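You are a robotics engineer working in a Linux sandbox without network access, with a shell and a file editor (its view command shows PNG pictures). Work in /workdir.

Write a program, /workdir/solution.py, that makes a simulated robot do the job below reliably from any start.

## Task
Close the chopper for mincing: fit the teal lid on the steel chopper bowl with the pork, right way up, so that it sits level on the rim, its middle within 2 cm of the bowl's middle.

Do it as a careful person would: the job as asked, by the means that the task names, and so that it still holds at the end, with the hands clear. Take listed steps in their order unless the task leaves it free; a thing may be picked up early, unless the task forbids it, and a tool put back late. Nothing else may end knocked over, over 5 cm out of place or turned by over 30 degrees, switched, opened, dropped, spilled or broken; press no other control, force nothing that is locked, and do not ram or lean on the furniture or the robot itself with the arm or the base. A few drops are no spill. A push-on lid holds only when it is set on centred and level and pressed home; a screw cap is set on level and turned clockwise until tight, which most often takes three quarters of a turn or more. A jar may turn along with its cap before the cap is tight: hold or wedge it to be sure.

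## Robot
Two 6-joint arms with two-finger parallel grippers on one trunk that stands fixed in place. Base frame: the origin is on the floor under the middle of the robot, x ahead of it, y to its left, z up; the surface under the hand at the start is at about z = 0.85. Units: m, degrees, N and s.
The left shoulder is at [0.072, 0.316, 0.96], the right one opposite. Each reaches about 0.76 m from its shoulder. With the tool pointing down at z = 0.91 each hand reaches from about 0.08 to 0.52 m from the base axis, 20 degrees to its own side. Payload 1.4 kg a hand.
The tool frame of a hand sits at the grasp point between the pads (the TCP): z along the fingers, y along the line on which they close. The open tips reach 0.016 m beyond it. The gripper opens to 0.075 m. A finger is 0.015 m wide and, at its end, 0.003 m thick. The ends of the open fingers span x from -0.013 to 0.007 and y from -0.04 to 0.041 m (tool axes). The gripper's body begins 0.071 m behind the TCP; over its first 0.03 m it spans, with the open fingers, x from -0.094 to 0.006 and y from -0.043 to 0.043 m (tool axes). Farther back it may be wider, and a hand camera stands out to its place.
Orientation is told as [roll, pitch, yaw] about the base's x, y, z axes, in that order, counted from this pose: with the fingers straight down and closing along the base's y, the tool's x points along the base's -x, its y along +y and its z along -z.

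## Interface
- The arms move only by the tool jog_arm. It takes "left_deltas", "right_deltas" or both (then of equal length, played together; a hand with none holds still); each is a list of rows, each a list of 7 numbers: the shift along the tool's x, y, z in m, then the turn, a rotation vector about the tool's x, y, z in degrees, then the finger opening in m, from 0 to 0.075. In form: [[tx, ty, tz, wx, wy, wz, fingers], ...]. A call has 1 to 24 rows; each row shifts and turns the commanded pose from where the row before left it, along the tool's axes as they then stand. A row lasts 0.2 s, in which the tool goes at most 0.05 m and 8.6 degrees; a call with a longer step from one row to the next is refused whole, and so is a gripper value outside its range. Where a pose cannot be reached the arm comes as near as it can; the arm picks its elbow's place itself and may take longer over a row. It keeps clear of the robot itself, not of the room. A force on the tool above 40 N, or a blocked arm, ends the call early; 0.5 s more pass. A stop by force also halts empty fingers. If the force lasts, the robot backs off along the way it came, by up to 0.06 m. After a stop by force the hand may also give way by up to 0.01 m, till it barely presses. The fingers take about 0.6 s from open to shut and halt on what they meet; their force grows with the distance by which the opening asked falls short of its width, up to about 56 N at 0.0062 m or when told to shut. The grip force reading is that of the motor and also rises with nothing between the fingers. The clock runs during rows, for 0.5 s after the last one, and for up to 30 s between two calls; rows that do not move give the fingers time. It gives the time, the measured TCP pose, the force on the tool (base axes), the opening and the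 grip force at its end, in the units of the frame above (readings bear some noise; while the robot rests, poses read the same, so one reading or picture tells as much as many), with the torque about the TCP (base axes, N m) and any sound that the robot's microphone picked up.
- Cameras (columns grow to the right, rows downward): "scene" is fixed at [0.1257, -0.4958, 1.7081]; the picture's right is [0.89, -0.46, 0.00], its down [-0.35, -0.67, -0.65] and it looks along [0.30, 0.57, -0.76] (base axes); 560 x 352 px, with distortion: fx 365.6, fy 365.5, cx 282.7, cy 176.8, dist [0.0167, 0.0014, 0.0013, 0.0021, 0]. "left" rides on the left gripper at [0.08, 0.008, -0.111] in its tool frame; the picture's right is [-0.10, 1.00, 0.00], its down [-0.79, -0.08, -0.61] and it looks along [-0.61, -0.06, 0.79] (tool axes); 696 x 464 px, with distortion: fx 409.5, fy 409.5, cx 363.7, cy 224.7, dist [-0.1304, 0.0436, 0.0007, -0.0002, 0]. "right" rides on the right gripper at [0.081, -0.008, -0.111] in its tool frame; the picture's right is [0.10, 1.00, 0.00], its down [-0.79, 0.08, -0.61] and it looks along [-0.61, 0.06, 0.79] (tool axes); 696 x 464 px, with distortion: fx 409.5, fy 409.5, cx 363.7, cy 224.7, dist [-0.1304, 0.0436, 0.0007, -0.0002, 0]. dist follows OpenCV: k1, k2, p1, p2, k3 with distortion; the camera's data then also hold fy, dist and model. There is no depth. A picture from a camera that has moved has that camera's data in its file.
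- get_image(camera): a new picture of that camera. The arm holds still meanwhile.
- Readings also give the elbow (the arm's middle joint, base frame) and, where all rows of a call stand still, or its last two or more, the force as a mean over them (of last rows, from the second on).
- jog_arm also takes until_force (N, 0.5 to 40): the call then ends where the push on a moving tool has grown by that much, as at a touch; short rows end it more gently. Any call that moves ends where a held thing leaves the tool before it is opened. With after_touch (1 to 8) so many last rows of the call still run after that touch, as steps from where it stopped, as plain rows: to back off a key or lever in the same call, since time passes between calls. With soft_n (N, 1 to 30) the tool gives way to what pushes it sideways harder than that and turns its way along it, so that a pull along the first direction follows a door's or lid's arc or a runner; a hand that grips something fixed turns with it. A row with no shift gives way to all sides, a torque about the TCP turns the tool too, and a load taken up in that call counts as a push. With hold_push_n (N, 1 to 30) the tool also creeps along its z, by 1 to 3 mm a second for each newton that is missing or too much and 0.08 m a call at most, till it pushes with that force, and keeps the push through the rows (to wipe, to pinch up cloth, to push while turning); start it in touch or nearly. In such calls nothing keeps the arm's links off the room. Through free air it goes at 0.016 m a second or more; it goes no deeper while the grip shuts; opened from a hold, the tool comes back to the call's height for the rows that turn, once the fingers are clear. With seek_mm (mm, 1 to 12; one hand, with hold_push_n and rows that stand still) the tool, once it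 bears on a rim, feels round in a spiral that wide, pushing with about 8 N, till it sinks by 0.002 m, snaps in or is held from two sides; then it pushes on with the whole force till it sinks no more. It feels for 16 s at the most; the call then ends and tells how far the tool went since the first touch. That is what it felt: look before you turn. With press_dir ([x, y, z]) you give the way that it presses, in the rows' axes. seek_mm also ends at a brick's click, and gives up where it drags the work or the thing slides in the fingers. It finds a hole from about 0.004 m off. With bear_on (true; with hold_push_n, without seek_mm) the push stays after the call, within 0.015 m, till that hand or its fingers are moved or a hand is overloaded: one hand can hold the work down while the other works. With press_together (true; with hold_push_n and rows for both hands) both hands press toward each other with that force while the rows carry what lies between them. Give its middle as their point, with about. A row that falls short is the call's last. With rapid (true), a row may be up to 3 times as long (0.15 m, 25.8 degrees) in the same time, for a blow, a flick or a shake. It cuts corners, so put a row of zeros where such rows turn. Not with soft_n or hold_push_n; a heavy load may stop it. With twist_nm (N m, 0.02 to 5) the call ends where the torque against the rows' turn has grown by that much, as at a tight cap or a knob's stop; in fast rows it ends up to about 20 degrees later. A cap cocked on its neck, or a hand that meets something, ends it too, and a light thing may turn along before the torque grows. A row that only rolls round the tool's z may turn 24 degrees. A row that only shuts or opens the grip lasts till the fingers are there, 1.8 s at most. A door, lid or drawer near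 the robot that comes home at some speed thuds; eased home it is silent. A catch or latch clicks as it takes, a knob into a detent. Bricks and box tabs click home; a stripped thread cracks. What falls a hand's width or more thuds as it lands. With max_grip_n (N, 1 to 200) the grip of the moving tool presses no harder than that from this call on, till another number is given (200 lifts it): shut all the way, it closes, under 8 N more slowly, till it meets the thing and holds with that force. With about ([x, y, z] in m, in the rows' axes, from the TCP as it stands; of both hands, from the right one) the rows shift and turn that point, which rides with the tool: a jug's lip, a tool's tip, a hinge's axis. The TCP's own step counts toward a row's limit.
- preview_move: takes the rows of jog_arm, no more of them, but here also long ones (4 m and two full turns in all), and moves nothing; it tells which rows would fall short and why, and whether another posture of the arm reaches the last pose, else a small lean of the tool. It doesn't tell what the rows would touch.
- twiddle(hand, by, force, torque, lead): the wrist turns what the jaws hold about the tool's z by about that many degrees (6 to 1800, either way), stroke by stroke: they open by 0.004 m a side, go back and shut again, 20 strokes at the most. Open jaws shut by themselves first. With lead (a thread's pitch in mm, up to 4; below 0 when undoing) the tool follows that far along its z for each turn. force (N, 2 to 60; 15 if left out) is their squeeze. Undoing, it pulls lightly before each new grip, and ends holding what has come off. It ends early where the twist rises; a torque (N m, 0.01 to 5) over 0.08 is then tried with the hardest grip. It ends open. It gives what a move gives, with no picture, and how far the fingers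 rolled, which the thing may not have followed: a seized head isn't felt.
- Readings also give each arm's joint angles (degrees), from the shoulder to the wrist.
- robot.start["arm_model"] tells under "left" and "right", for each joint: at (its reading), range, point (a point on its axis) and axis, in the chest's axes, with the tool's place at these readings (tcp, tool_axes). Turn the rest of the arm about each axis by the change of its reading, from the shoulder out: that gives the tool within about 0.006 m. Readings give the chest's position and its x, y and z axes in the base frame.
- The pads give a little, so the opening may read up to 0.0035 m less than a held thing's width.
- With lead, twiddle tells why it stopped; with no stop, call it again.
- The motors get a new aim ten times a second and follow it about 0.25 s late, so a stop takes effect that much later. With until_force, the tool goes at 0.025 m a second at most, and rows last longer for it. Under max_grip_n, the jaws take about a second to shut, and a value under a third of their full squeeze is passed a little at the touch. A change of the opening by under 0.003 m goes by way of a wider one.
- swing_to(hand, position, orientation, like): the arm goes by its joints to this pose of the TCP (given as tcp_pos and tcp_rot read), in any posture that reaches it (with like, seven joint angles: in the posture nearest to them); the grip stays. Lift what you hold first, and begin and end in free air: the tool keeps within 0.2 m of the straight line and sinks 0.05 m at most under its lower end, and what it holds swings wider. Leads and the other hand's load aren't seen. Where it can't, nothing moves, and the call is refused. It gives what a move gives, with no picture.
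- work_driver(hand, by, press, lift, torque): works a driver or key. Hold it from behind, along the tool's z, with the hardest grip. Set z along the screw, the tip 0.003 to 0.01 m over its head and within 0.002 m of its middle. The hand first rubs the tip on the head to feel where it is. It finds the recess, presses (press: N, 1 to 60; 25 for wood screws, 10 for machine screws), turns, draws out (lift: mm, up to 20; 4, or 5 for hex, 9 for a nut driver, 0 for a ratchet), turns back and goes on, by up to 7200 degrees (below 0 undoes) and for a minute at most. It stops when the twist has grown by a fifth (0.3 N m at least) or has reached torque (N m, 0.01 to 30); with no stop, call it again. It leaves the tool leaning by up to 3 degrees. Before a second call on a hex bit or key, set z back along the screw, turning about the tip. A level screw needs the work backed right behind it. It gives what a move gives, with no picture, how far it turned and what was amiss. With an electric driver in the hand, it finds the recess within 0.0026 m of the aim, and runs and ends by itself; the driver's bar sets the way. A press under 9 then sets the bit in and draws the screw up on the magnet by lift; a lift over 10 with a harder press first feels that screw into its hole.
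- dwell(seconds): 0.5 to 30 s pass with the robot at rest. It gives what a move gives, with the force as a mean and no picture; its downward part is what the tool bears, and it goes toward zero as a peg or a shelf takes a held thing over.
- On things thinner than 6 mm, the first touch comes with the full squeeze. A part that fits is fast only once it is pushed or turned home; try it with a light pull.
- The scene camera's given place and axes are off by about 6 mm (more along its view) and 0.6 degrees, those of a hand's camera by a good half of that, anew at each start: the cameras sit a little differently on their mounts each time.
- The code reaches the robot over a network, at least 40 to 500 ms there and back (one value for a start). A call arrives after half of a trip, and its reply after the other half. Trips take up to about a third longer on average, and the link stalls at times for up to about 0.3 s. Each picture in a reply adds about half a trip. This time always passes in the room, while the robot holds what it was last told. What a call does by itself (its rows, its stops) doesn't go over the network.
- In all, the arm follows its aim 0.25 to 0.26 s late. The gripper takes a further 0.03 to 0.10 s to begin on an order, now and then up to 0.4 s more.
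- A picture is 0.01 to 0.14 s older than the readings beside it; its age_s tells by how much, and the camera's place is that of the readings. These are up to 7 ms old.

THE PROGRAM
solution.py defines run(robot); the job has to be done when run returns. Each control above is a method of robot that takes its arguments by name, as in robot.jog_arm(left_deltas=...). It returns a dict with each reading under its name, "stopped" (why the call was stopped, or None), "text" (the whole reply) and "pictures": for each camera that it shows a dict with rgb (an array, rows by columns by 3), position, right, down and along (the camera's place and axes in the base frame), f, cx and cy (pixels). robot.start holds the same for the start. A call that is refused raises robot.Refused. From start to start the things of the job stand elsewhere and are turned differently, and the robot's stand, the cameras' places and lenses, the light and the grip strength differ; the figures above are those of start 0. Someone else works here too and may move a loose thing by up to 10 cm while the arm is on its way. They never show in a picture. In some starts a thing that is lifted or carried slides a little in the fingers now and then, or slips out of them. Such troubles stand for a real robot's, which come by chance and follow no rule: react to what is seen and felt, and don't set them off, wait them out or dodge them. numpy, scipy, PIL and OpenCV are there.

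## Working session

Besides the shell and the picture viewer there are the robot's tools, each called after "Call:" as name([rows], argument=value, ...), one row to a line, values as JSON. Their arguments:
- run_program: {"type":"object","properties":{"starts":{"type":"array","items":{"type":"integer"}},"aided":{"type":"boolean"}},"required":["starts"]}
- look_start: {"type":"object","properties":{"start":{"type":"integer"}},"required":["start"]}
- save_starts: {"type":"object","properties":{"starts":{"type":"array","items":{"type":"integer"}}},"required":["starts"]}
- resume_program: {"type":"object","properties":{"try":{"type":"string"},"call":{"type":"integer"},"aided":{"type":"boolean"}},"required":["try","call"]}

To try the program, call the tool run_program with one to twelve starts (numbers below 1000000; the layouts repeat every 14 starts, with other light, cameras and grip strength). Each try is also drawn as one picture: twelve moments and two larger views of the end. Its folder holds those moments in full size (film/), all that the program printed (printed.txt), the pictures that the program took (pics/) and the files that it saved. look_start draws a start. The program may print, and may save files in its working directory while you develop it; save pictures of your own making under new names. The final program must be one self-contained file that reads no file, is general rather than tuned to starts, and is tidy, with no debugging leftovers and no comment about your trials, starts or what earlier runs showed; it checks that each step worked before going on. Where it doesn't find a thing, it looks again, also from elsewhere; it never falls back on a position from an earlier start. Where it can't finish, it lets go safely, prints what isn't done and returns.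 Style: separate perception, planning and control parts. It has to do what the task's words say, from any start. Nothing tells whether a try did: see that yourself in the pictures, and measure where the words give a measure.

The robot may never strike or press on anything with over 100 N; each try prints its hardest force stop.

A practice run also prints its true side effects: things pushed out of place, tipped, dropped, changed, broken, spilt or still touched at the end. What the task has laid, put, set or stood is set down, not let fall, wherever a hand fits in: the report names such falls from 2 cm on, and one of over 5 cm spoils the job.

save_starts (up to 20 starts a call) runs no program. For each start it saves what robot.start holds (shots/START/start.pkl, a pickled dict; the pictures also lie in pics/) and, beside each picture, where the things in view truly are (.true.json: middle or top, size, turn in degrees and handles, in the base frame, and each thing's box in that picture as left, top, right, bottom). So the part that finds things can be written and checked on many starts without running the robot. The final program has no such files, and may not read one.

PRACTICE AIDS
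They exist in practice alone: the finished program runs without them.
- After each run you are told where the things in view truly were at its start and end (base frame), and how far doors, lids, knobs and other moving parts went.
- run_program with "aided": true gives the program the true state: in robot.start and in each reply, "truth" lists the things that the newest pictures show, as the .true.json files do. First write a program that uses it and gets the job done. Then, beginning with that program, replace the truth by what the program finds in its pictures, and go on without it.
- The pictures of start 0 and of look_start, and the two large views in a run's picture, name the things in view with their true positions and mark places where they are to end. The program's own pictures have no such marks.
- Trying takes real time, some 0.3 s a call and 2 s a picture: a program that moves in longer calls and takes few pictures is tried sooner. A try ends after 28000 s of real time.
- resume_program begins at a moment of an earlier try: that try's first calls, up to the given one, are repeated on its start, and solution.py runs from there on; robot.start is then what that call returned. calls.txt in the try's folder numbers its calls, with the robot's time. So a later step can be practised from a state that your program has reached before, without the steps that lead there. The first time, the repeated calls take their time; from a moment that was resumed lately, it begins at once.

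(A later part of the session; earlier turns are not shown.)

View /workdir/v/m0.png

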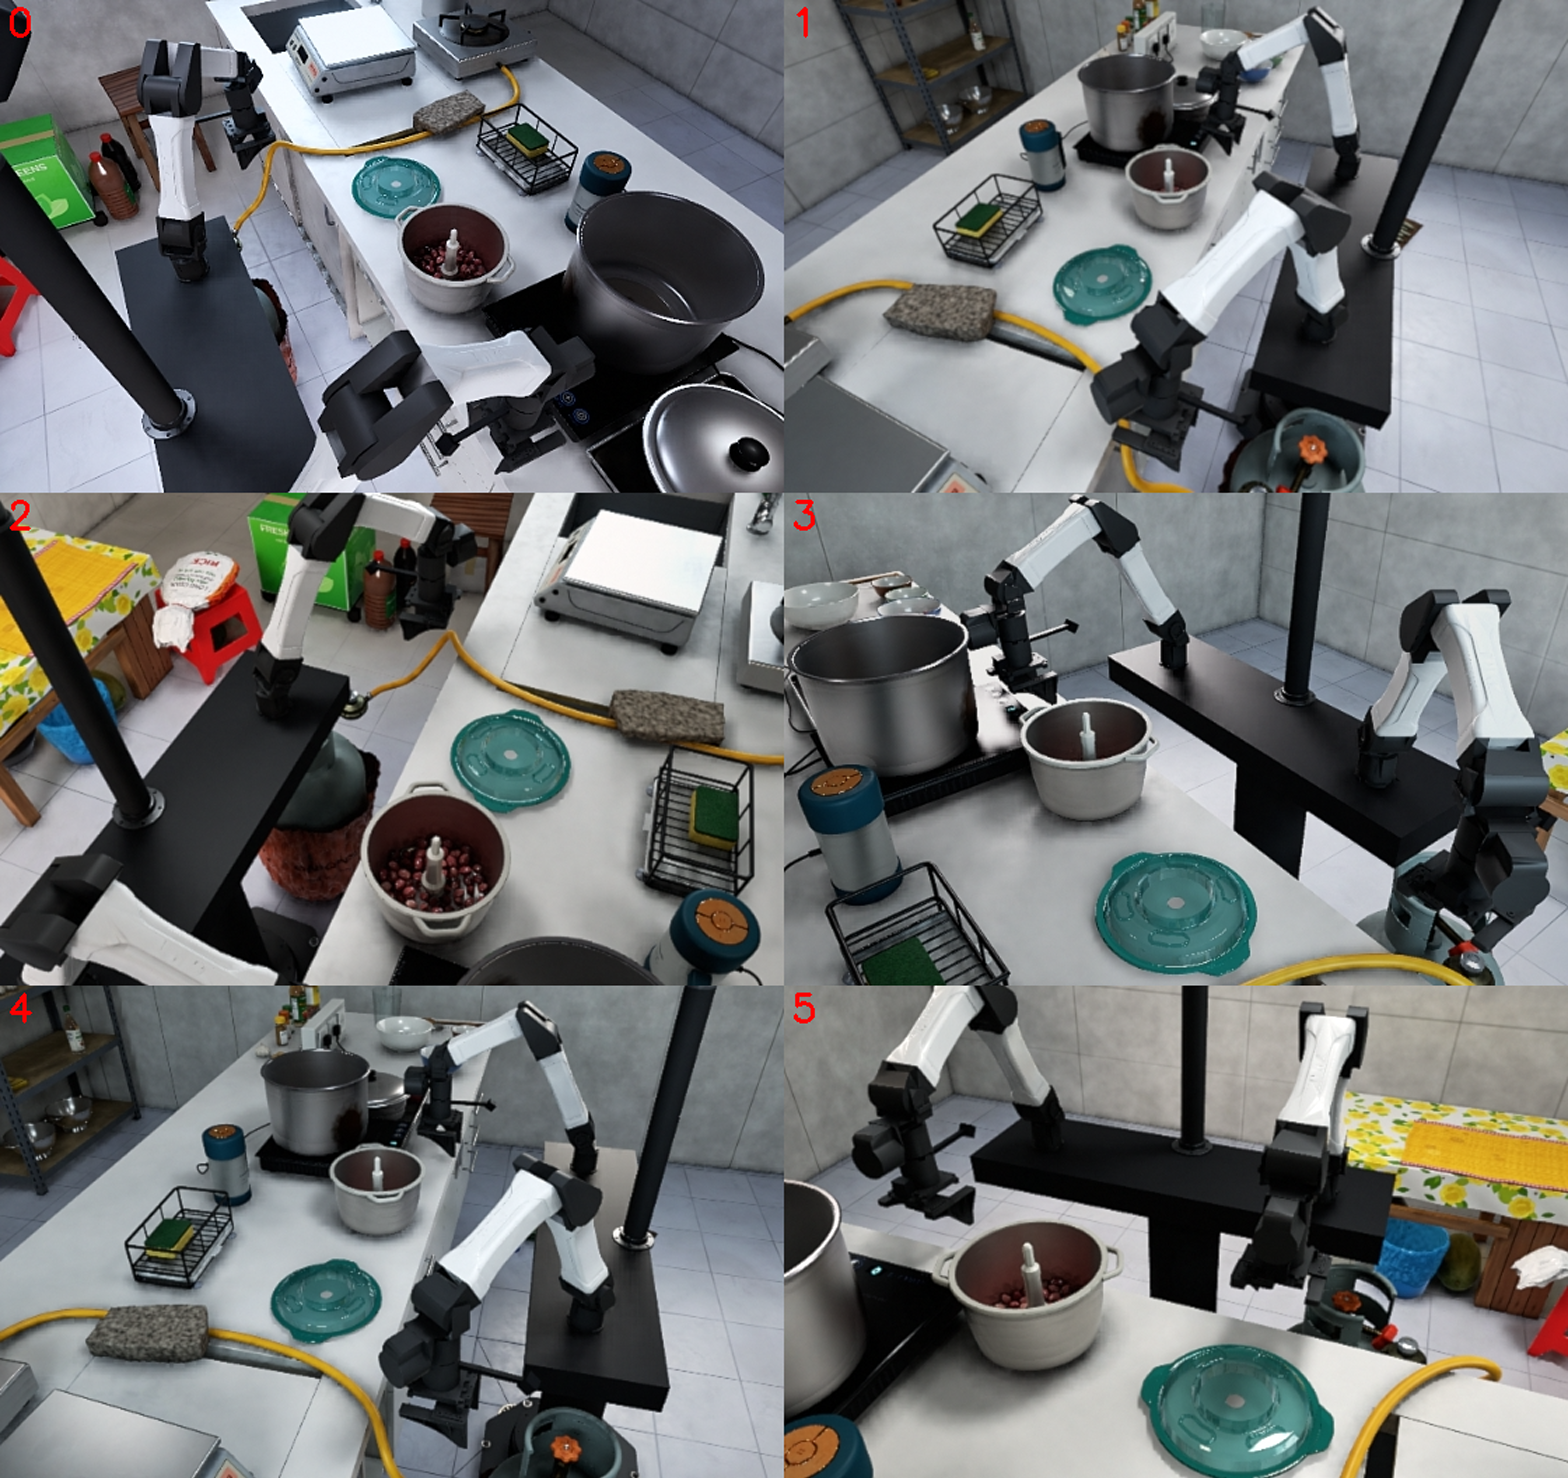

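View /workdir/v/m6.png

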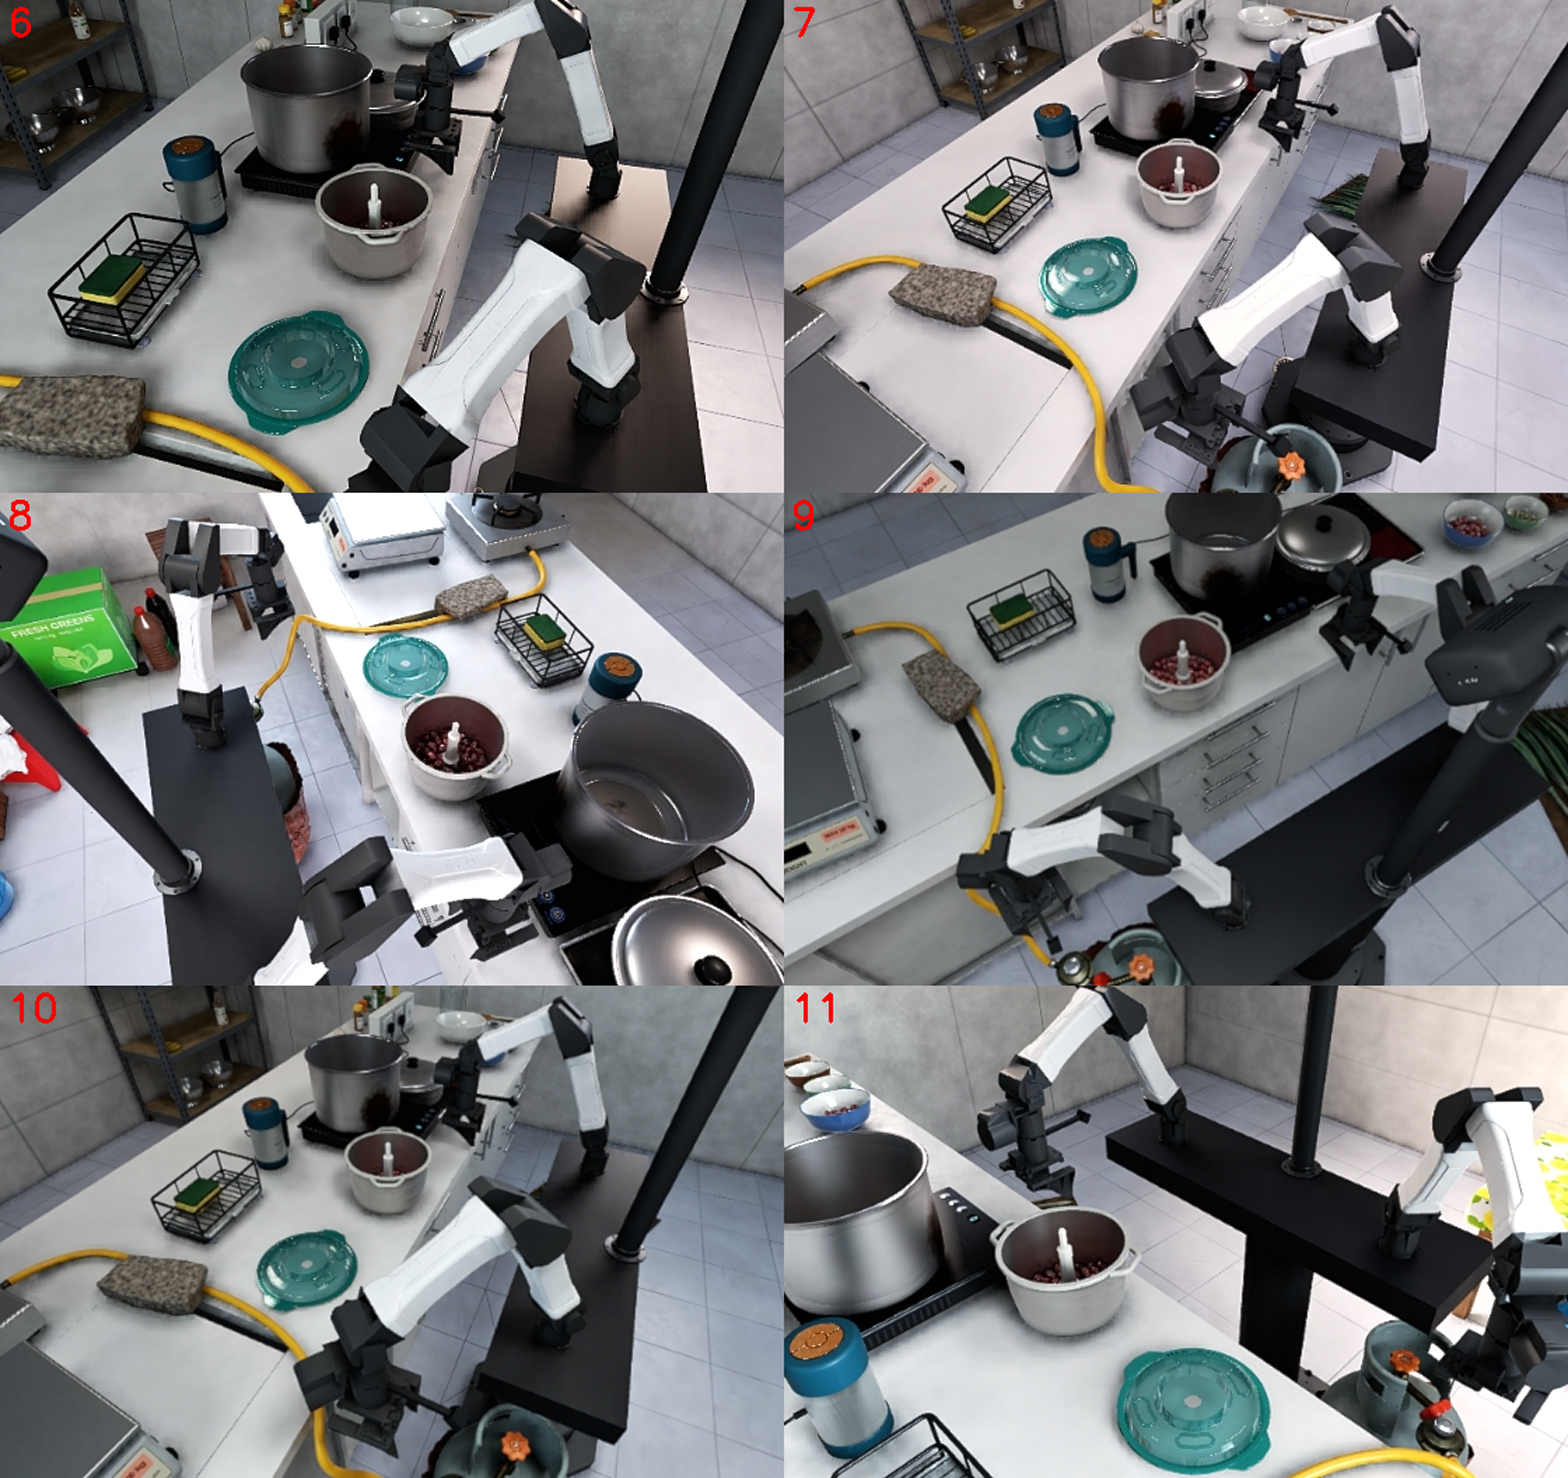

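View /workdir/v/m12.png

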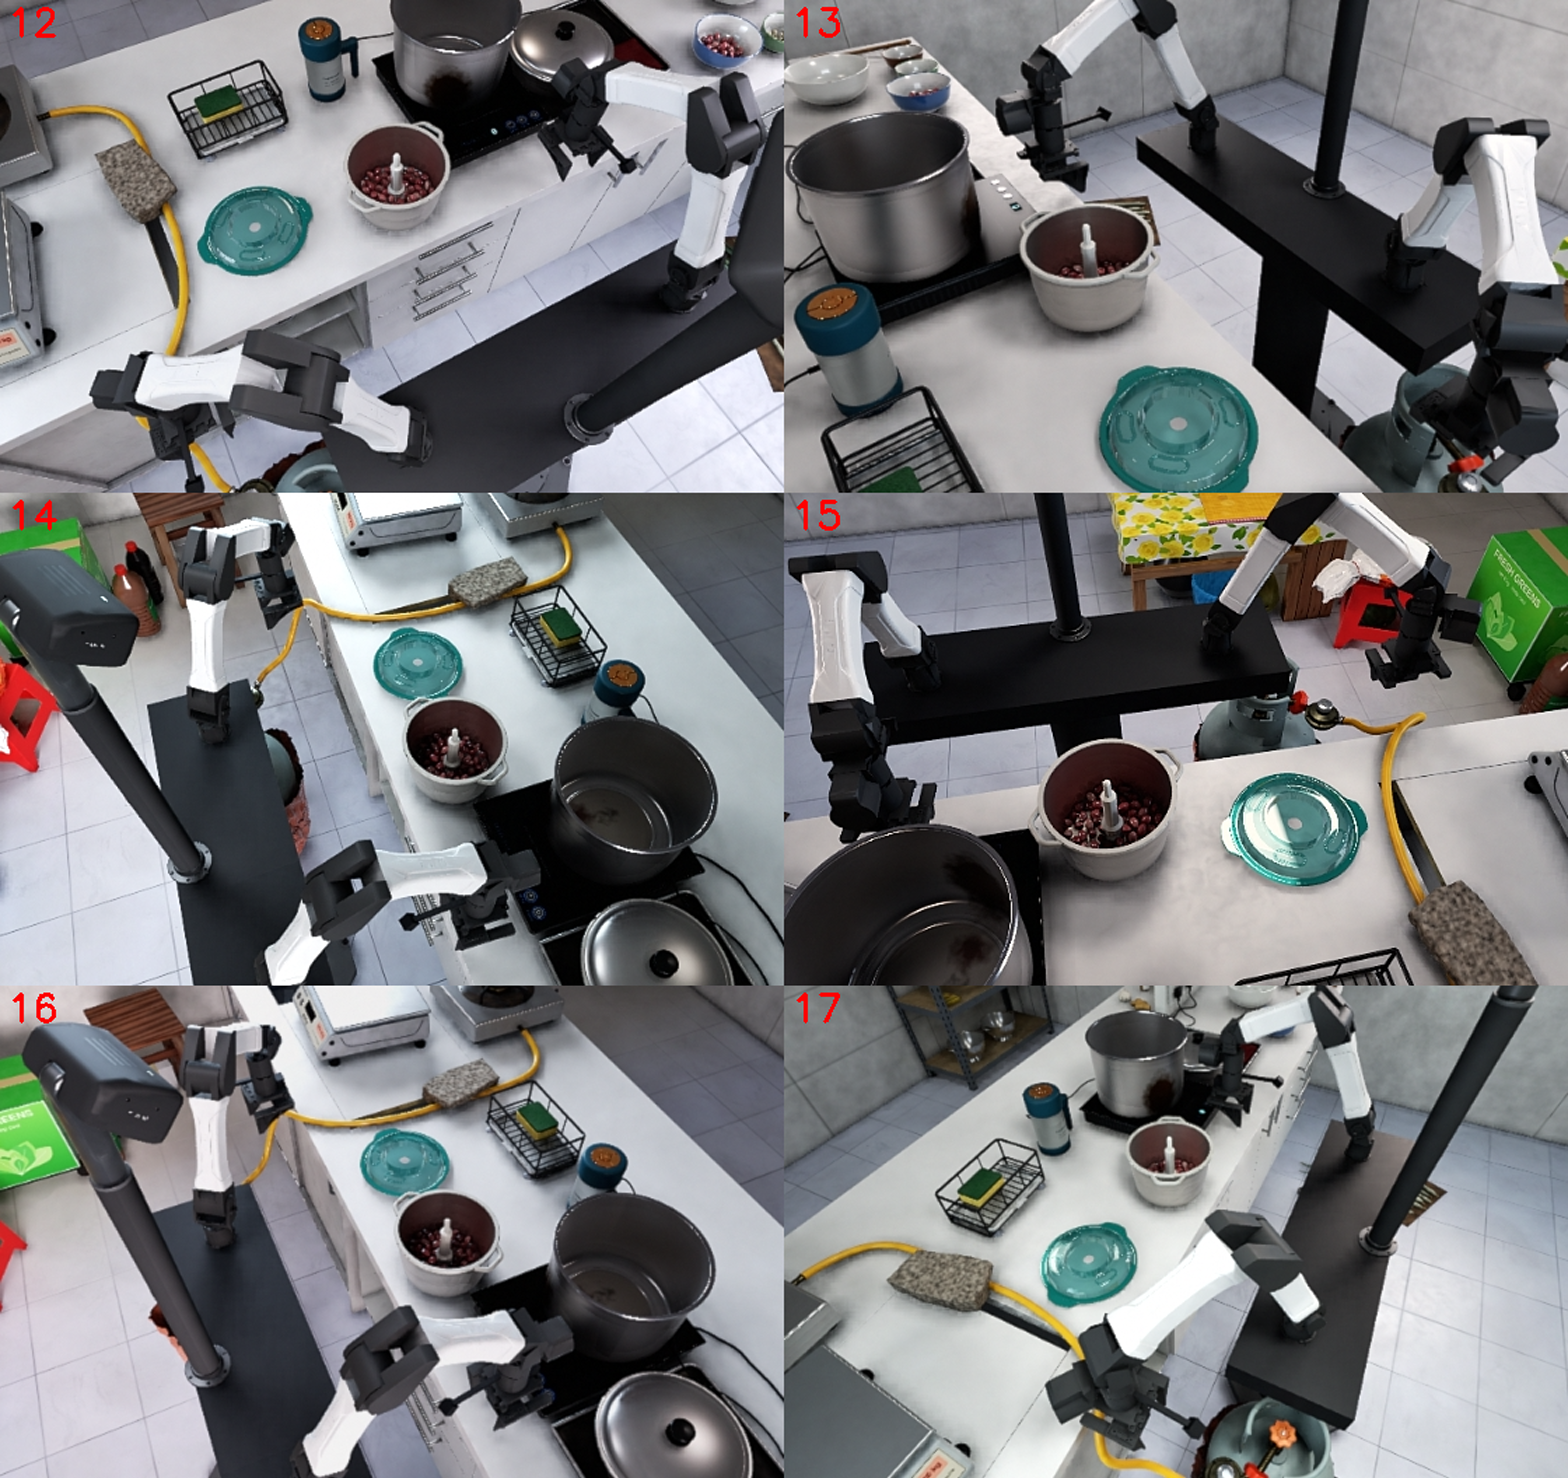

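```bash
cd /workdir; python3 -c "
import pickle, numpy as np, cv2, json
ims=[];bs=[]
for s in [3,5,6,11,15,2]:
    d=pickle.load(open(f'shots/{s}/start.pkl','rb'))
    im=d['pictures']['scene']['rgb'].copy()
    im=cv2.copyMakeBorder(im,50,50,50,50,0)
    t=json.load(open(f'shots/{s}/pics/000_scene.true.json'))['things']
    for x in t:
        if x['name'] in('teal chopper lid','steel chopper bowl'):
            l,tp,r,b=x['box']; cx=(l+r)//2+50; cy=(tp+b)//2+50
            (ims if 'lid' in x['name'] else bs).append(cv2.resize(im[cy-60:cy+60,cx-75:cx+75],None,fx=4.5,fy=4.5,interpolation=cv2.INTER_LANCZOS4))
for n,a in (('lids',ims),('bowls',bs)):
  m=np.vstack([np.hstack(a[i:i+2]) for i in (0,2,4)])
  cv2.imwrite(f'v/{n}.png',m[...,::-1])
"
```

```text
(no output)
```

View /workdir/v/lids.png

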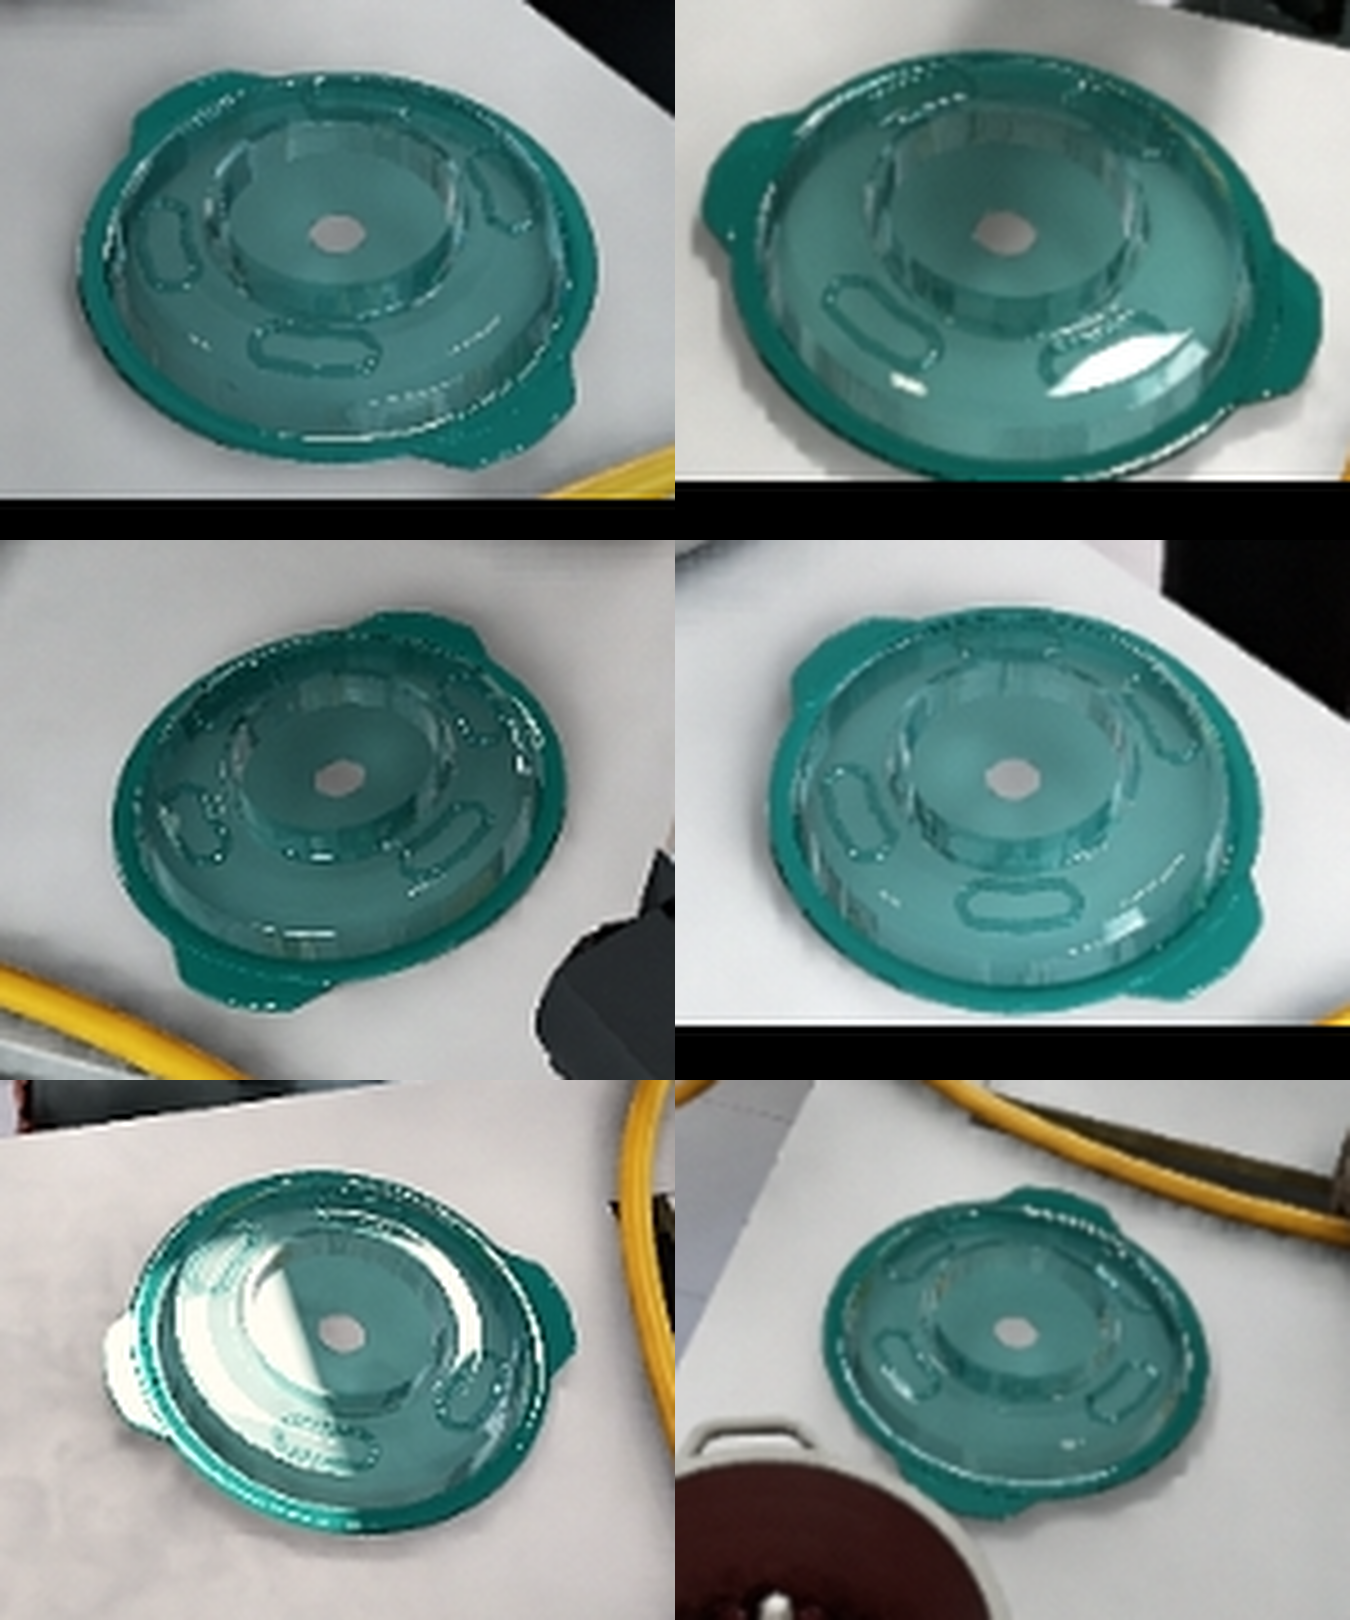

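```bash
mkdir -p /workdir/dev; cd /workdir; cat > dev/base.py <<'EOF'
import numpy as np, cv2, pickle, json
from scipy.spatial.transform import Rotation as Rot
R0 = np.diag([-1.0, 1.0, -1.0])
def rpy2R(rpy): return Rot.from_euler('xyz', rpy, degrees=True).as_matrix() @ R0
def R2rpy(R): return Rot.from_matrix(R @ R0).as_euler('xyz', degrees=True)
def toolR(yaw, tilt): return Rot.from_euler('ZY', [yaw, -tilt], degrees=True).as_matrix() @ R0
class Kin:
    def __init__(s, start, side):
        m = start['arm_model'][side]
        s.idx = [0,1,3,4,5,6]
        s.at = np.array(m['at'])[s.idx]; s.rng = np.array(m['range'])[s.idx]
        s.pt = np.array(m['point'])[s.idx] + np.array(start['chest position'])
        s.ax = np.array(m['axis'])[s.idx]; s.ax /= np.linalg.norm(s.ax,axis=1)[:,None]
        s.p0 = np.array(m['tcp']) + np.array(start['chest position'])
        s.R0 = Rot.from_matrix(np.array(m['tool_axes']).T).as_matrix()
    def fk(s, q):
        R = np.eye(3); t = np.zeros(3); axs=[]; pts=[]
        for i in range(6):
            axs.append(R@s.ax[i]); pts.append(R@s.pt[i]+t)
            Ri = cv2.Rodrigues(s.ax[i]*np.radians(q[i]-s.at[i]))[0]
            t = t + R@(s.pt[i]-Ri@s.pt[i]); R = R@Ri
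        return R@s.p0+t, R@s.R0, np.array(axs), np.array(pts)
    def ik(s, p, R, q=None):
        q = s.at.copy() if q is None else q.copy()
        for _ in range(60):
            pp,RR,a,pt = s.fk(q)
            e = np.r_[p-pp, 0.3*cv2.Rodrigues(R@RR.T)[0].ravel()]
            if np.linalg.norm(e)<1e-4: break
            J = np.c_[np.cross(a,pp-pt), 0.3*a].T
            dq = np.degrees(J.T@np.linalg.solve(J@J.T+1e-4*np.eye(6), e))
            q = np.clip(q+dq*min(1,20/np.abs(dq).max()), s.rng[:,0], s.rng[:,1])
        return q, np.linalg.norm(e)
EOF
cat > dev/t1.py <<'EOF'
from base import *
d=pickle.load(open('../shots/0/start.pkl','rb'))
k=Kin(d,'left')
print(k.pt, k.p0)
np.set_printoptions(precision=1,suppress=True)
for c,z in [((0.509,0.346),0.885),((0.653,0.384),0.885),((0.75,0.384),0.885),((0.481,0.031),1.06),((0.581,0.081),1.06),((0.581,-0.019),1.06),((0.581,-0.019),1.02),((0.65,-0.05),1.06)]:
    c=np.array(c); az=np.degrees(np.arctan2(c[1]-0.3,c[0]-0.06))
    print(c,z,az)
    for dy in (0,-15,-30,-45,-60):
        yaw=az+dy
        p=np.r_[c+0.047*np.array([-np.sin(np.radians(yaw)),np.cos(np.radians(yaw))]),z]
        for tilt in range(0,80,2):
            q,e=k.ik(p,toolR(yaw,tilt))
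            if e<1e-3 and q[2]<170: print('   dyaw',dy,'tilt',tilt,q); break
EOF
cd dev; python3 t1.py
```

```text
[[0.06   0.3001 0.9189]
 [0.0722 0.316  0.9598]
 [0.1427 0.4084 1.1968]
 [0.2894 0.6005 1.1246]
 [0.3139 0.6327 1.0511]
 [0.2899 0.6018 1.0153]] [0.246  0.6037 0.8843]
[0.5 0.3] 0.885 5.849537656718121
   dyaw 0 tilt 0 [-11.2  59.3  37.4  83.3  90.   -5.4]
   dyaw -15 tilt 2 [ -9.9  60.4  35.2  82.6  89.3 -19. ]
   dyaw -30 tilt 2 [ -8.3  65.7  24.7  87.9  88.9 -32.4]
   dyaw -45 tilt 4 [ -7.   63.8  28.2  85.2  87.1 -46.1]
   dyaw -60 tilt 4 [ -5.3  65.4  25.1  87.5  86.6 -59.4]
[0.7 0.4] 0.885 8.06245683716486
   dyaw 0 tilt 32 [-12.9  67.5  24.5  56.1  87.4  -4.1]
   dyaw -15 tilt 36 [-14.4  68.5  23.8  53.6  77.6 -17.5]
   dyaw -30 tilt 42 [-16.3  73.1  16.4  55.1  65.6 -30.3]
   dyaw -45 tilt 54 [-19.3  72.2  23.2  47.1  47.8 -41.3]
   dyaw -60 tilt 76 [-23.3  80.   20.6  33.8  20.2 -42.6]
[0.8 0.4] 0.885 6.940983428742582
   dyaw 0 tilt 56 [-11.5  71.5  29.4  23.1  86.2  -2.6]
   dyaw -15 tilt 62 [-14.5  74.3  27.8  17.8  70.2 -11. ]
   dyaw -30 tilt 74 [-17.9  80.2  24.9   5.8  50.9 -13.4]
[0.5 0. ] 1.06 -32.576741657810636
   dyaw 0 tilt 32 [26.6 42.  30.4 75.7 86.8 -5.1]
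   dyaw -15 tilt 34 [ 25.1  51.   13.8  83.2  77.7 -18.9]
   dyaw -30 tilt 40 [ 23.   49.1  19.6  78.4  65.8 -32.3]
   dyaw -45 tilt 50 [ 20.   47.8  26.   73.6  49.7 -45.3]
   dyaw -60 tilt 66 [ 16.2  58.1  13.8  80.2  27.4 -59.1]
[0.6 0.1] 1.06 -22.799230488248536
   dyaw 0 tilt 44 [17.2 46.5 28.4 61.3 86.1 -4. ]
   dyaw -15 tilt 48 [ 14.7  48.   27.6  58.8  73.  -16. ]
   dyaw -30 tilt 54 [ 11.9  54.2  18.5  61.2  58.  -26.9]
   dyaw -45 tilt 66 [  8.6  53.3  27.4  50.3  38.3 -34.3]
[ 0.6 -0. ] 1.06 -31.478471754481497
   dyaw 0 tilt 52 [26.2 53.5 20.3 54.3 85.8 -3.3]
   dyaw -15 tilt 58 [ 23.   49.3  32.3  42.6  70.3 -12.9]
   dyaw -30 tilt 64 [ 20.   60.7  13.8  48.6  53.5 -21.1]
   dyaw -45 tilt 76 [ 16.9  64.2  16.1  35.9  33.2 -22.4]
[ 0.6 -0. ] 1.02 -31.478471754481497
   dyaw 0 tilt 48 [26.3 52.6 29.5 50.1 86.2 -3.5]
   dyaw -15 tilt 52 [ 23.6  55.6  25.8  48.9  72.2 -14.5]
   dyaw -30 tilt 60 [ 20.6  56.7  28.2  42.4  55.5 -23.4]
   dyaw -45 tilt 72 [ 17.5  62.2  25.5  34.5  35.4 -27.2]
[ 0.7 -0.1] 1.06 -30.677280021796445
   dyaw 0 tilt 68 [25.8 62.8 15.1 34.2 85.5 -1.8]
   dyaw -15 tilt 74 [22.1 63.7 18.3 25.4 67.4 -6.8]
```

```bash
cd /workdir; cat > dev/explore1.py <<'EOF'
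class Arm:
    def __init__(s, robot, side):
        s.r=robot; s.side=side; s.last=robot.start
        s.p=np.array(robot.start[side+'_tcp_pos']); s.R=rpy2R(robot.start[side+'_tcp_rot']); s.g=0.075
    def move(s,p,R=None,g=None,step=0.03,**kw):
        p=np.array(p,float); R=s.R if R is None else R
        if g is not None: s.g=g
        rv=Rot.from_matrix(s.R.T@R).as_rotvec()
        n=int(max(1,np.ceil(np.linalg.norm(p-s.p)/step),np.ceil(np.degrees(np.linalg.norm(rv))/6)))
        rows=[]; Rc=s.R
        for i in range(n):
            rows.append(list(Rc.T@(p-s.p)/n)+list(np.degrees(rv)/n)+[s.g]); Rc=Rc@Rot.from_rotvec(rv/n).as_matrix()
        for i in range(0,n,24):
            s.last=s.r.jog_arm(**{s.side+'_deltas':[[float(v) for v in r] for r in rows[i:i+24]]},**kw)
        s.p=p; s.R=R
        L=s.last
        print(s.side,'cmd',np.round(p,4),np.round(R2rpy(R),1),'got',L[s.side+'_tcp_pos'],L[s.side+'_tcp_rot'],'F',L[s.side+'_ft_force'],'w',L[s.side+'_grip_width'],L['stopped'],list(L.get('pictures',{})), L['time'])
        return L
def run(robot):
    a=Arm(robot,'left'); b=Arm(robot,'right'); log=[]
    def snap(*cams):
        for c in cams:
            r=robot.get_image(camera=c); log.append((c,r))
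    L=a.move(a.p+[0,0,0.16]); print(L['text']); print(L.keys())
    b.move(b.p+[-0.05,0,0.16])
    b.move([0.3,-0.15,1.1],toolR(50,25))
    snap('right')
    a.move([0.36,0.33,1.05],toolR(0,0)); snap('left')
    a.move([0.44,0.33,0.98],toolR(0,0)); snap('left')
    a.move([0.47,0.33,0.94],toolR(0,25)); snap('left')
    a.move([0.42,0.33,0.92],toolR(0,45)); snap('left')
    a.move([0.42,0.33,0.885],toolR(0,50)); snap('left','scene','right')
    a.move([0.52,0.33,0.93],toolR(0,50)); snap('left','scene','right')
    a.move([0.42,0.33,1.08],toolR(0,30))
    a.move([0.38,0.12,1.08],toolR(-30,25)); snap('left')
    a.move([0.45,0.08,1.05],toolR(-30,45)); snap('left','right','scene')
    print(log[-1][1]['text'], log[-1][1].keys())
    pickle.dump(log,open('log.pkl','wb'))
EOF
cat dev/base.py dev/explore1.py > solution.py
```

```text
(no output)
```

Call:
run_program(starts=[0], aided=true)

```text
start 0: the program ran to its end; ended at 25 s after 27 calls; force stops 1, the hardest at 40 N; side effects: none; picture: runs/002_start0/film.png
truly, at the start (base frame, m): teal chopper lid middle [0.564, 0.332, 0.871], turned -90.0 degrees; chopper bowl rim top [0.531, 0.031, 0.98], turned -90.0 degrees; cooker more key middle [0.553, -0.303, 0.91], slid to -0.0 (shut 0.0, open 0.002); cooker power key middle [0.553, -0.336, 0.91], slid to -0.0 (shut 0.0, open 0.002); black induction cooker middle [0.707, -0.227, 0.88], turned -90.0 degrees; shallow steel pan middle [0.688, -0.498, 0.896], turned -90.0 degrees; domed steel lid middle [0.688, -0.498, 0.963], turned -90.0 degrees; white chopper spindle middle [0.531, 0.031, 0.931], turned -90.0 degrees; steel chopper bowl middle [0.531, 0.031, 0.916], turned -66.0 degrees; steel stock pot middle [0.755, -0.226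, 1.005], turned -90.0 degrees; yellow gas hose middle [0.64, 0.554, 0.827]; top left drawer unit drawer middle [0.682, -0.075, 0.721], slid to 0.0 (shut 0.0, open 0.495); dark steel tray middle [0.705, -0.569, 0.858], turned -90.0 degrees
truly, at the end (base frame, m): teal chopper lid middle [0.573, 0.331, 0.871], turned -91.0 degrees; chopper bowl rim top [0.531, 0.031, 0.98], turned -90.0 degrees; steel chopper bowl middle [0.531, 0.031, 0.916], turned -66.0 degrees; white chopper spindle middle [0.531, 0.031, 0.931], turned -90.0 degrees; cooker less key middle [0.553, -0.272, 0.91], slid to -0.0 (shut 0.0, open 0.002); cooker more key middle [0.553, -0.303, 0.91], slid to -0.0 (shut 0.0, open 0.002); cooker power key middle [0.553, -0.336, 0.91], slid to -0.0 (shut 0.0, open 0.002); top left drawer unit drawer middle [0.682, -0.075, 0.721], slid to 0.0 (shut 0.0, open 0.495); black induction cooker middle [0.707, -0.227, 0.88], turned -90.0 degrees; steel stock pot middle [0.755, -0.226, 1.005], turned -90.0 degrees
truly, parts that move: cooker more key slides from 0 (shut) to 2 (open) mm: -0 at the start, -0 to -0 on the way, -0 at the end; cooker power key slides from 0 (shut) to 2 (open) mm: -0 at the start, -0 to -0 on the way, -0 at the end; top left drawer unit drawer slides from 0 (shut) to 495 (open) mm: 0 at the start, 0 to 0 on the way, 0 at the end; cooker less key slides from 0 (shut) to 2 (open) mm: -0 at the start, -0 to -0 on the way, -0 at the end
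]
right_torque: [0.0, 0.03, 0.04]
right_grip_width: 0.0752
right_grip_force: 0.0
right_joint angles: [-0.2, 26.8, 0.0, 93.3, 59.9, 89.7, -0.3]
right_elbow: [0.1987, -0.3009, 1.1948]
left joints allow a turn about the tool's z of: [60.0, -10.0]
chest position: [-0.0, 0.0001, 0.9598]
chest axes: [[1.0, 0.0, 0.0], [0.0, 1.0, 0.0], [0.0, 0.0, 1.0]]
dict_keys(['stopped', 'text', 'time', 'left_tcp_pos', 'left_tcp_rot', 'left_ft_force', 'left_torque', 'left_grip_width', 'left_grip_force', 'left_joint angles', 'left_elbow', 'left hand out of reach, approached as far as the arm can', 'right_tcp_pos', 'right_tcp_rot', 'right_ft_force', 'right_torque', 'right_grip_width', 'right_grip_force', 'right_joint angles', 'right_elbow', "left joints allow a turn about the tool's z of", 'chest position', 'chest axes', 'truth', 'pictures'])
right cmd [ 0.3475 -0.3003  1.0445] [0.3 0.  0.1] got [0.3531, -0.3003, 1.0211] [0.3, 0.8, 0.1] F [1.3, -0.5, -0.3] w 0.0752 None [] 3.6
right cmd [ 0.3  -0.15  1.1 ] [  0. -25.  50.] got [0.3065, -0.1511, 1.08] [-0.2, -24.9, 49.6] F [4.2, 2.2, 4.4] w 0.0752 None [] 6.2
left cmd [0.36 0.33 1.05] [0. 0. 0.] got [0.3579, 0.3295, 1.0188] [0.0, -0.7, -0.3] F [-6.0, 0.3, -4.1] w 0.0748 None [] 9.1
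left cmd [0.44 0.33 0.98] [0. 0. 0.] got [0.4353, 0.3294, 0.95] [-0.1, -0.5, -0.3] F [-8.9, 0.9, -3.0] w 0.0748 None [] 10.7
left cmd [0.47 0.33 0.94] [  0. -25.   0.] got [0.4688, 0.3305, 0.9049] [0.7, -24.4, -0.4] F [6.5, 0.2, 0.3] w 0.0748 None [] 12.6
left cmd [0.42 0.33 0.92] [  0. -45.   0.] got [0.4198, 0.3289, 0.8867] [0.4, -44.6, -0.2] F [3.6, -0.3, 0.3] w 0.0748 None [] 14.2
left cmd [0.42  0.33  0.885] [  0. -50.   0.] got [0.4213, 0.3298, 0.8673] [1.1, -51.2, -0.6] F [0.2, 0.5, 0.6] w 0.0748 stopped in row 2 (left hand): the force on the tool passed its limit at 40 N (the readings are from after the stop); the commanded pose is now the measured one [] 15.8
left cmd [0.52 0.33 0.93] [  0. -50.   0.] got [0.5193, 0.3318, 0.9161] [1.2, -51.8, -0.9] F [-6.1, 0.0, -0.3] w 0.0748 None [] 17.9
left cmd [0.42 0.33 1.08] [  0. -30.   0.] got [0.4167, 0.3268, 1.0598] [0.5, -31.0, 0.0] F [-5.5, 0.4, -5.1] w 0.0748 None [] 20.7
left cmd [0.38 0.12 1.08] [  0. -25. -30.] got [0.3774, 0.1195, 1.06] [1.2, -26.1, -30.4] F [-5.9, 4.0, -5.6] w 0.0748 None [] 23.0
left cmd [0.45 0.08 1.05] [ -0. -45. -30.] got [0.4486, 0.0788, 1.029] [1.2, -45.2, -30.3] F [2.2, -3.1, 3.3] w 0.0748 None [] 24.7
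taken dict_keys(['stopped', 'text', 'taken', 'truth', 'pictures'])
```

```bash
cd /workdir; head -32 runs/002_start0/printed.txt; ls runs/002_start0 runs/002_start0/pics; cat runs/002_start0/calls.txt | cut -c1-200
```

```text
left cmd [0.246  0.6036 1.0446] [0.9 0.  0.2] got [0.2467, 0.6017, 1.0148] [1.2, -0.2, 0.2] F [0.5, 0.1, 0.7] w 0.0748 None [] 1.7
time: 1.7
left_tcp_pos: [0.2467, 0.6017, 1.0148]
left_tcp_rot: [1.2, -0.2, 0.2]
left_ft_force: [0.5, 0.1, 0.7]
left_torque: [-0.03, 0.03, -0.04]
left_grip_width: 0.0748
left_grip_force: 0.1
left_joint angles: [-52.4, 24.5, 0.0, 66.7, 87.7, 90.5, -52.2]
left_elbow: [0.1398, 0.4032, 1.2029]
left hand out of reach, approached as far as the arm can: row 5 (row 5: joint 4 at its end (1 is at the shoulder); short by 0.005 m and 0.0 degrees)
right_tcp_pos: [0.3975, -0.3005, 0.8845]
right_tcp_rot: [0.3, 0.0, 0.1]
right_ft_force: [-0.7, -0.3, 0.1]
right_torque: [0.0, 0.03, 0.04]
right_grip_width: 0.0752
right_grip_force: 0.0
right_joint angles: [-0.2, 26.8, 0.0, 93.3, 59.9, 89.7, -0.3]
right_elbow: [0.1987, -0.3009, 1.1948]
left joints allow a turn about the tool's z of: [60.0, -10.0]
chest position: [-0.0, 0.0001, 0.9598]
chest axes: [[1.0, 0.0, 0.0], [0.0, 1.0, 0.0], [0.0, 0.0, 1.0]]
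dict_keys(['stopped', 'text', 'time', 'left_tcp_pos', 'left_tcp_rot', 'left_ft_force', 'left_torque', 'left_grip_width', 'left_grip_force', 'left_joint angles', 'left_elbow', 'left hand out of reach, approached as far as the arm can', 'right_tcp_pos', 'right_tcp_rot', 'right_ft_force', 'right_torque', 'right_grip_width', 'right_grip_force', 'right_joint angles', 'right_elbow', "left joints allow a turn about the tool's z of", 'chest position', 'chest axes', 'truth', 'pictures'])
right cmd [ 0.3475 -0.3003  1.0445] [0.3 0.  0.1] got [0.3531, -0.3003, 1.0211] [0.3, 0.8, 0.1] F [1.3, -0.5, -0.3] w 0.0752 None [] 3.6
right cmd [ 0.3  -0.15  1.1 ] [  0. -25.  50.] got [0.3065, -0.1511, 1.08] [-0.2, -24.9, 49.6] F [4.2, 2.2, 4.4] w 0.0752 None [] 6.2
left cmd [0.36 0.33 1.05] [0. 0. 0.] got [0.3579, 0.3295, 1.0188] [0.0, -0.7, -0.3] F [-6.0, 0.3, -4.1] w 0.0748 None [] 9.1
left cmd [0.44 0.33 0.98] [0. 0. 0.] got [0.4353, 0.3294, 0.95] [-0.1, -0.5, -0.3] F [-8.9, 0.9, -3.0] w 0.0748 None [] 10.7
left cmd [0.47 0.33 0.94] [  0. -25.   0.] got [0.4688, 0.3305, 0.9049] [0.7, -24.4, -0.4] F [6.5, 0.2, 0.3] w 0.0748 None [] 12.6
left cmd [0.42 0.33 0.92] [  0. -45.   0.] got [0.4198, 0.3289, 0.8867] [0.4, -44.6, -0.2] F [3.6, -0.3, 0.3] w 0.0748 None [] 14.2
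left cmd [0.42  0.33  0.885] [  0. -50.   0.] got [0.4213, 0.3298, 0.8673] [1.1, -51.2, -0.6] F [0.2, 0.5, 0.6] w 0.0748 stopped in row 2 (left hand): the force on the tool passed its limit at 40 N (the readings are from after the stop); the commanded pose is now the measured one [] 15.8
left cmd [0.52 0.33 0.93] [  0. -50.   0.] got [0.5193, 0.3318, 0.9161] [1.2, -51.8, -0.9] F [-6.1, 0.0, -0.3] w 0.0748 None [] 17.9
left cmd [0.42 0.33 1.08] [  0. -30.   0.] got [0.4167, 0.3268, 1.0598] [0.5, -31.0, 0.0] F [-5.5, 0.4, -5.1] w 0.0748 None [] 20.7
runs/002_start0:
calls.txt
film
film.png
log.pkl
pics
printed.txt
solution.py

runs/002_start0/pics:
000_left.json
000_left.png
000_right.json
000_right.png
000_scene.json
000_scene.png
005_right.json
005_right.png
007_left.json
007_left.png
009_left.json
009_left.png
012_left.json
012_left.png
014_left.json
014_left.png
016_left.json
016_left.png
017_scene.json
017_scene.png
018_right.json
018_right.png
020_left.json
020_left.png
021_scene.json
021_scene.png
022_right.json
022_right.png
025_left.json
025_left.png
028_left.json
028_left.png
029_right.json
029_right.png
030_scene.json
030_scene.png
1 1.7 s jog_arm
2 3.6 s jog_arm
3 6.2 s jog_arm
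4 6.3 s get_image
5 9.1 s jog_arm
6 9.2 s get_image
7 10.7 s jog_arm
8 10.8 s get_image
9 12.6 s jog_arm
10 12.7 s get_image
11 14.2 s jog_arm
12 14.3 s get_image
13 15.8 s jog_arm
14 16.0 s get_image
15 16.2 s get_image
16 16.4 s get_image
17 17.9 s jog_arm
18 18.1 s get_image
19 18.3 s get_image
20 18.5 s get_image
21 20.7 s jog_arm
22 23.0 s jog_arm
23 23.2 s get_image
24 24.7 s jog_arm
25 24.8 s get_image
26 25.0 s get_image
27 25.3 s get_image
```

View /workdir/runs/002_start0/film.png

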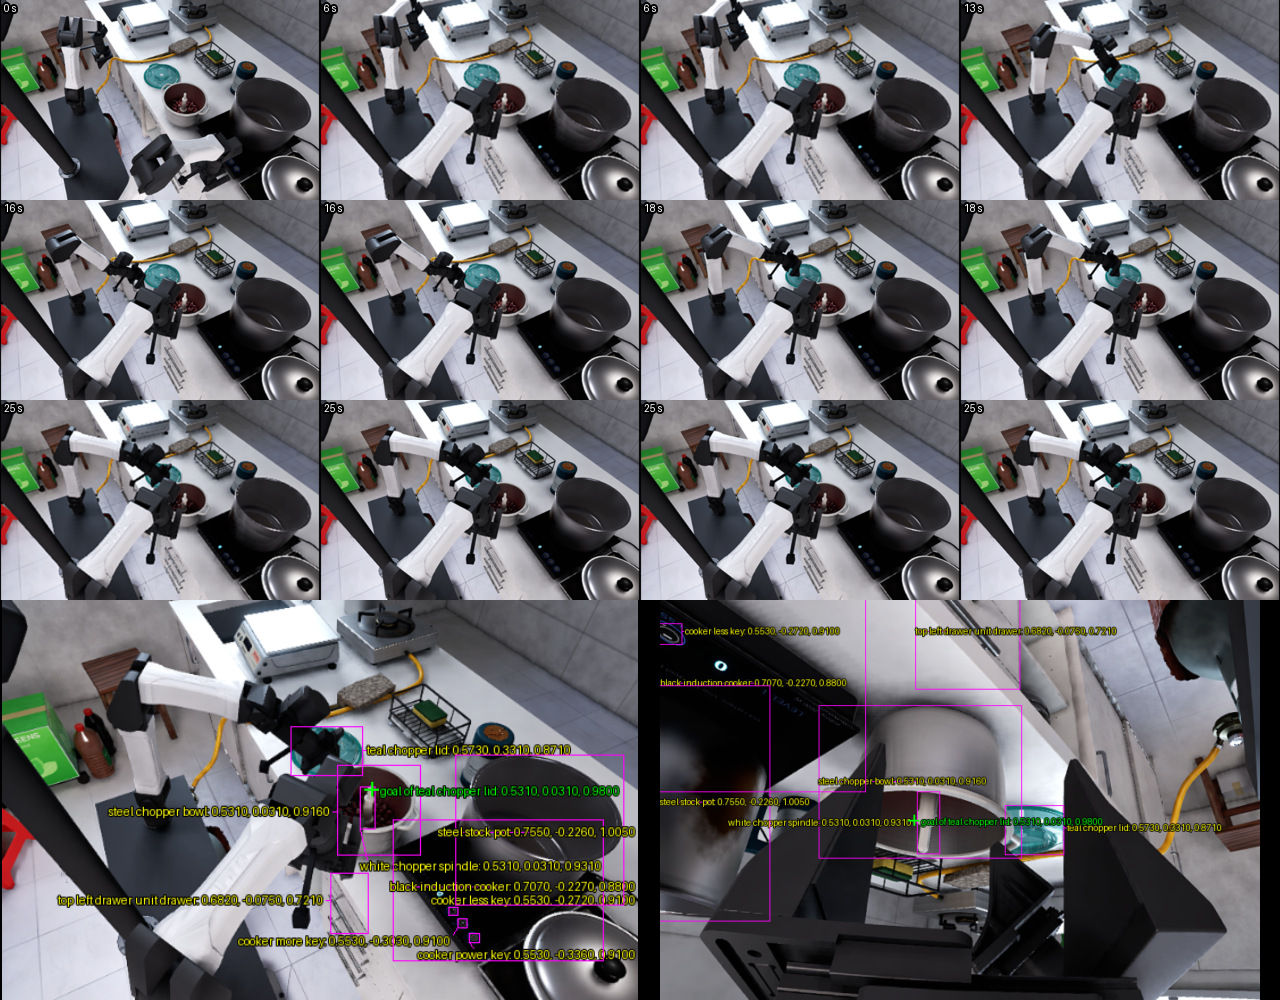

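```bash
cd /workdir; cat > dev/mont.py <<'EOF'
import sys,cv2,numpy as np,glob,os
def mont(files,out,cols=2,scale=1.0,rot=True):
    ims=[]
    for f in files:
        im=cv2.imread(f)
        if rot and 'scene' not in f: im=im[::-1,::-1].copy()
        if im.shape[1]!=696: im=cv2.resize(im,(696,int(im.shape[0]*696/im.shape[1])),interpolation=cv2.INTER_CUBIC); im=cv2.copyMakeBorder(im,0,max(0,464-im.shape[0]),0,0,0)[:464]
        cv2.putText(im,os.path.basename(f)[:-4],(5,20),0,0.6,(0,0,255),2); ims.append(cv2.resize(im,None,fx=scale,fy=scale,interpolation=cv2.INTER_CUBIC if scale>1 else cv2.INTER_AREA))
    while len(ims)%cols: ims.append(np.zeros_like(ims[0]))
    cv2.imwrite(out,np.vstack([np.hstack(ims[i:i+cols]) for i in range(0,len(ims),cols)]))
if __name__=='__main__':
    d=sys.argv[1]; cols=int(sys.argv[2]); sc=float(sys.argv[3])
    mont([glob.glob(f'{d}/pics/{int(n):03d}_*.png')[0] for n in sys.argv[4:]],'/workdir/v/m.png',cols,sc)
EOF
python3 dev/mont.py runs/002_start0 2 1 7 9 12 14 16 20; cp v/m.png v/ma.png;  python3 dev/mont.py runs/002_start0 2 1 5 22 25 28
```

```text
(no output)
```

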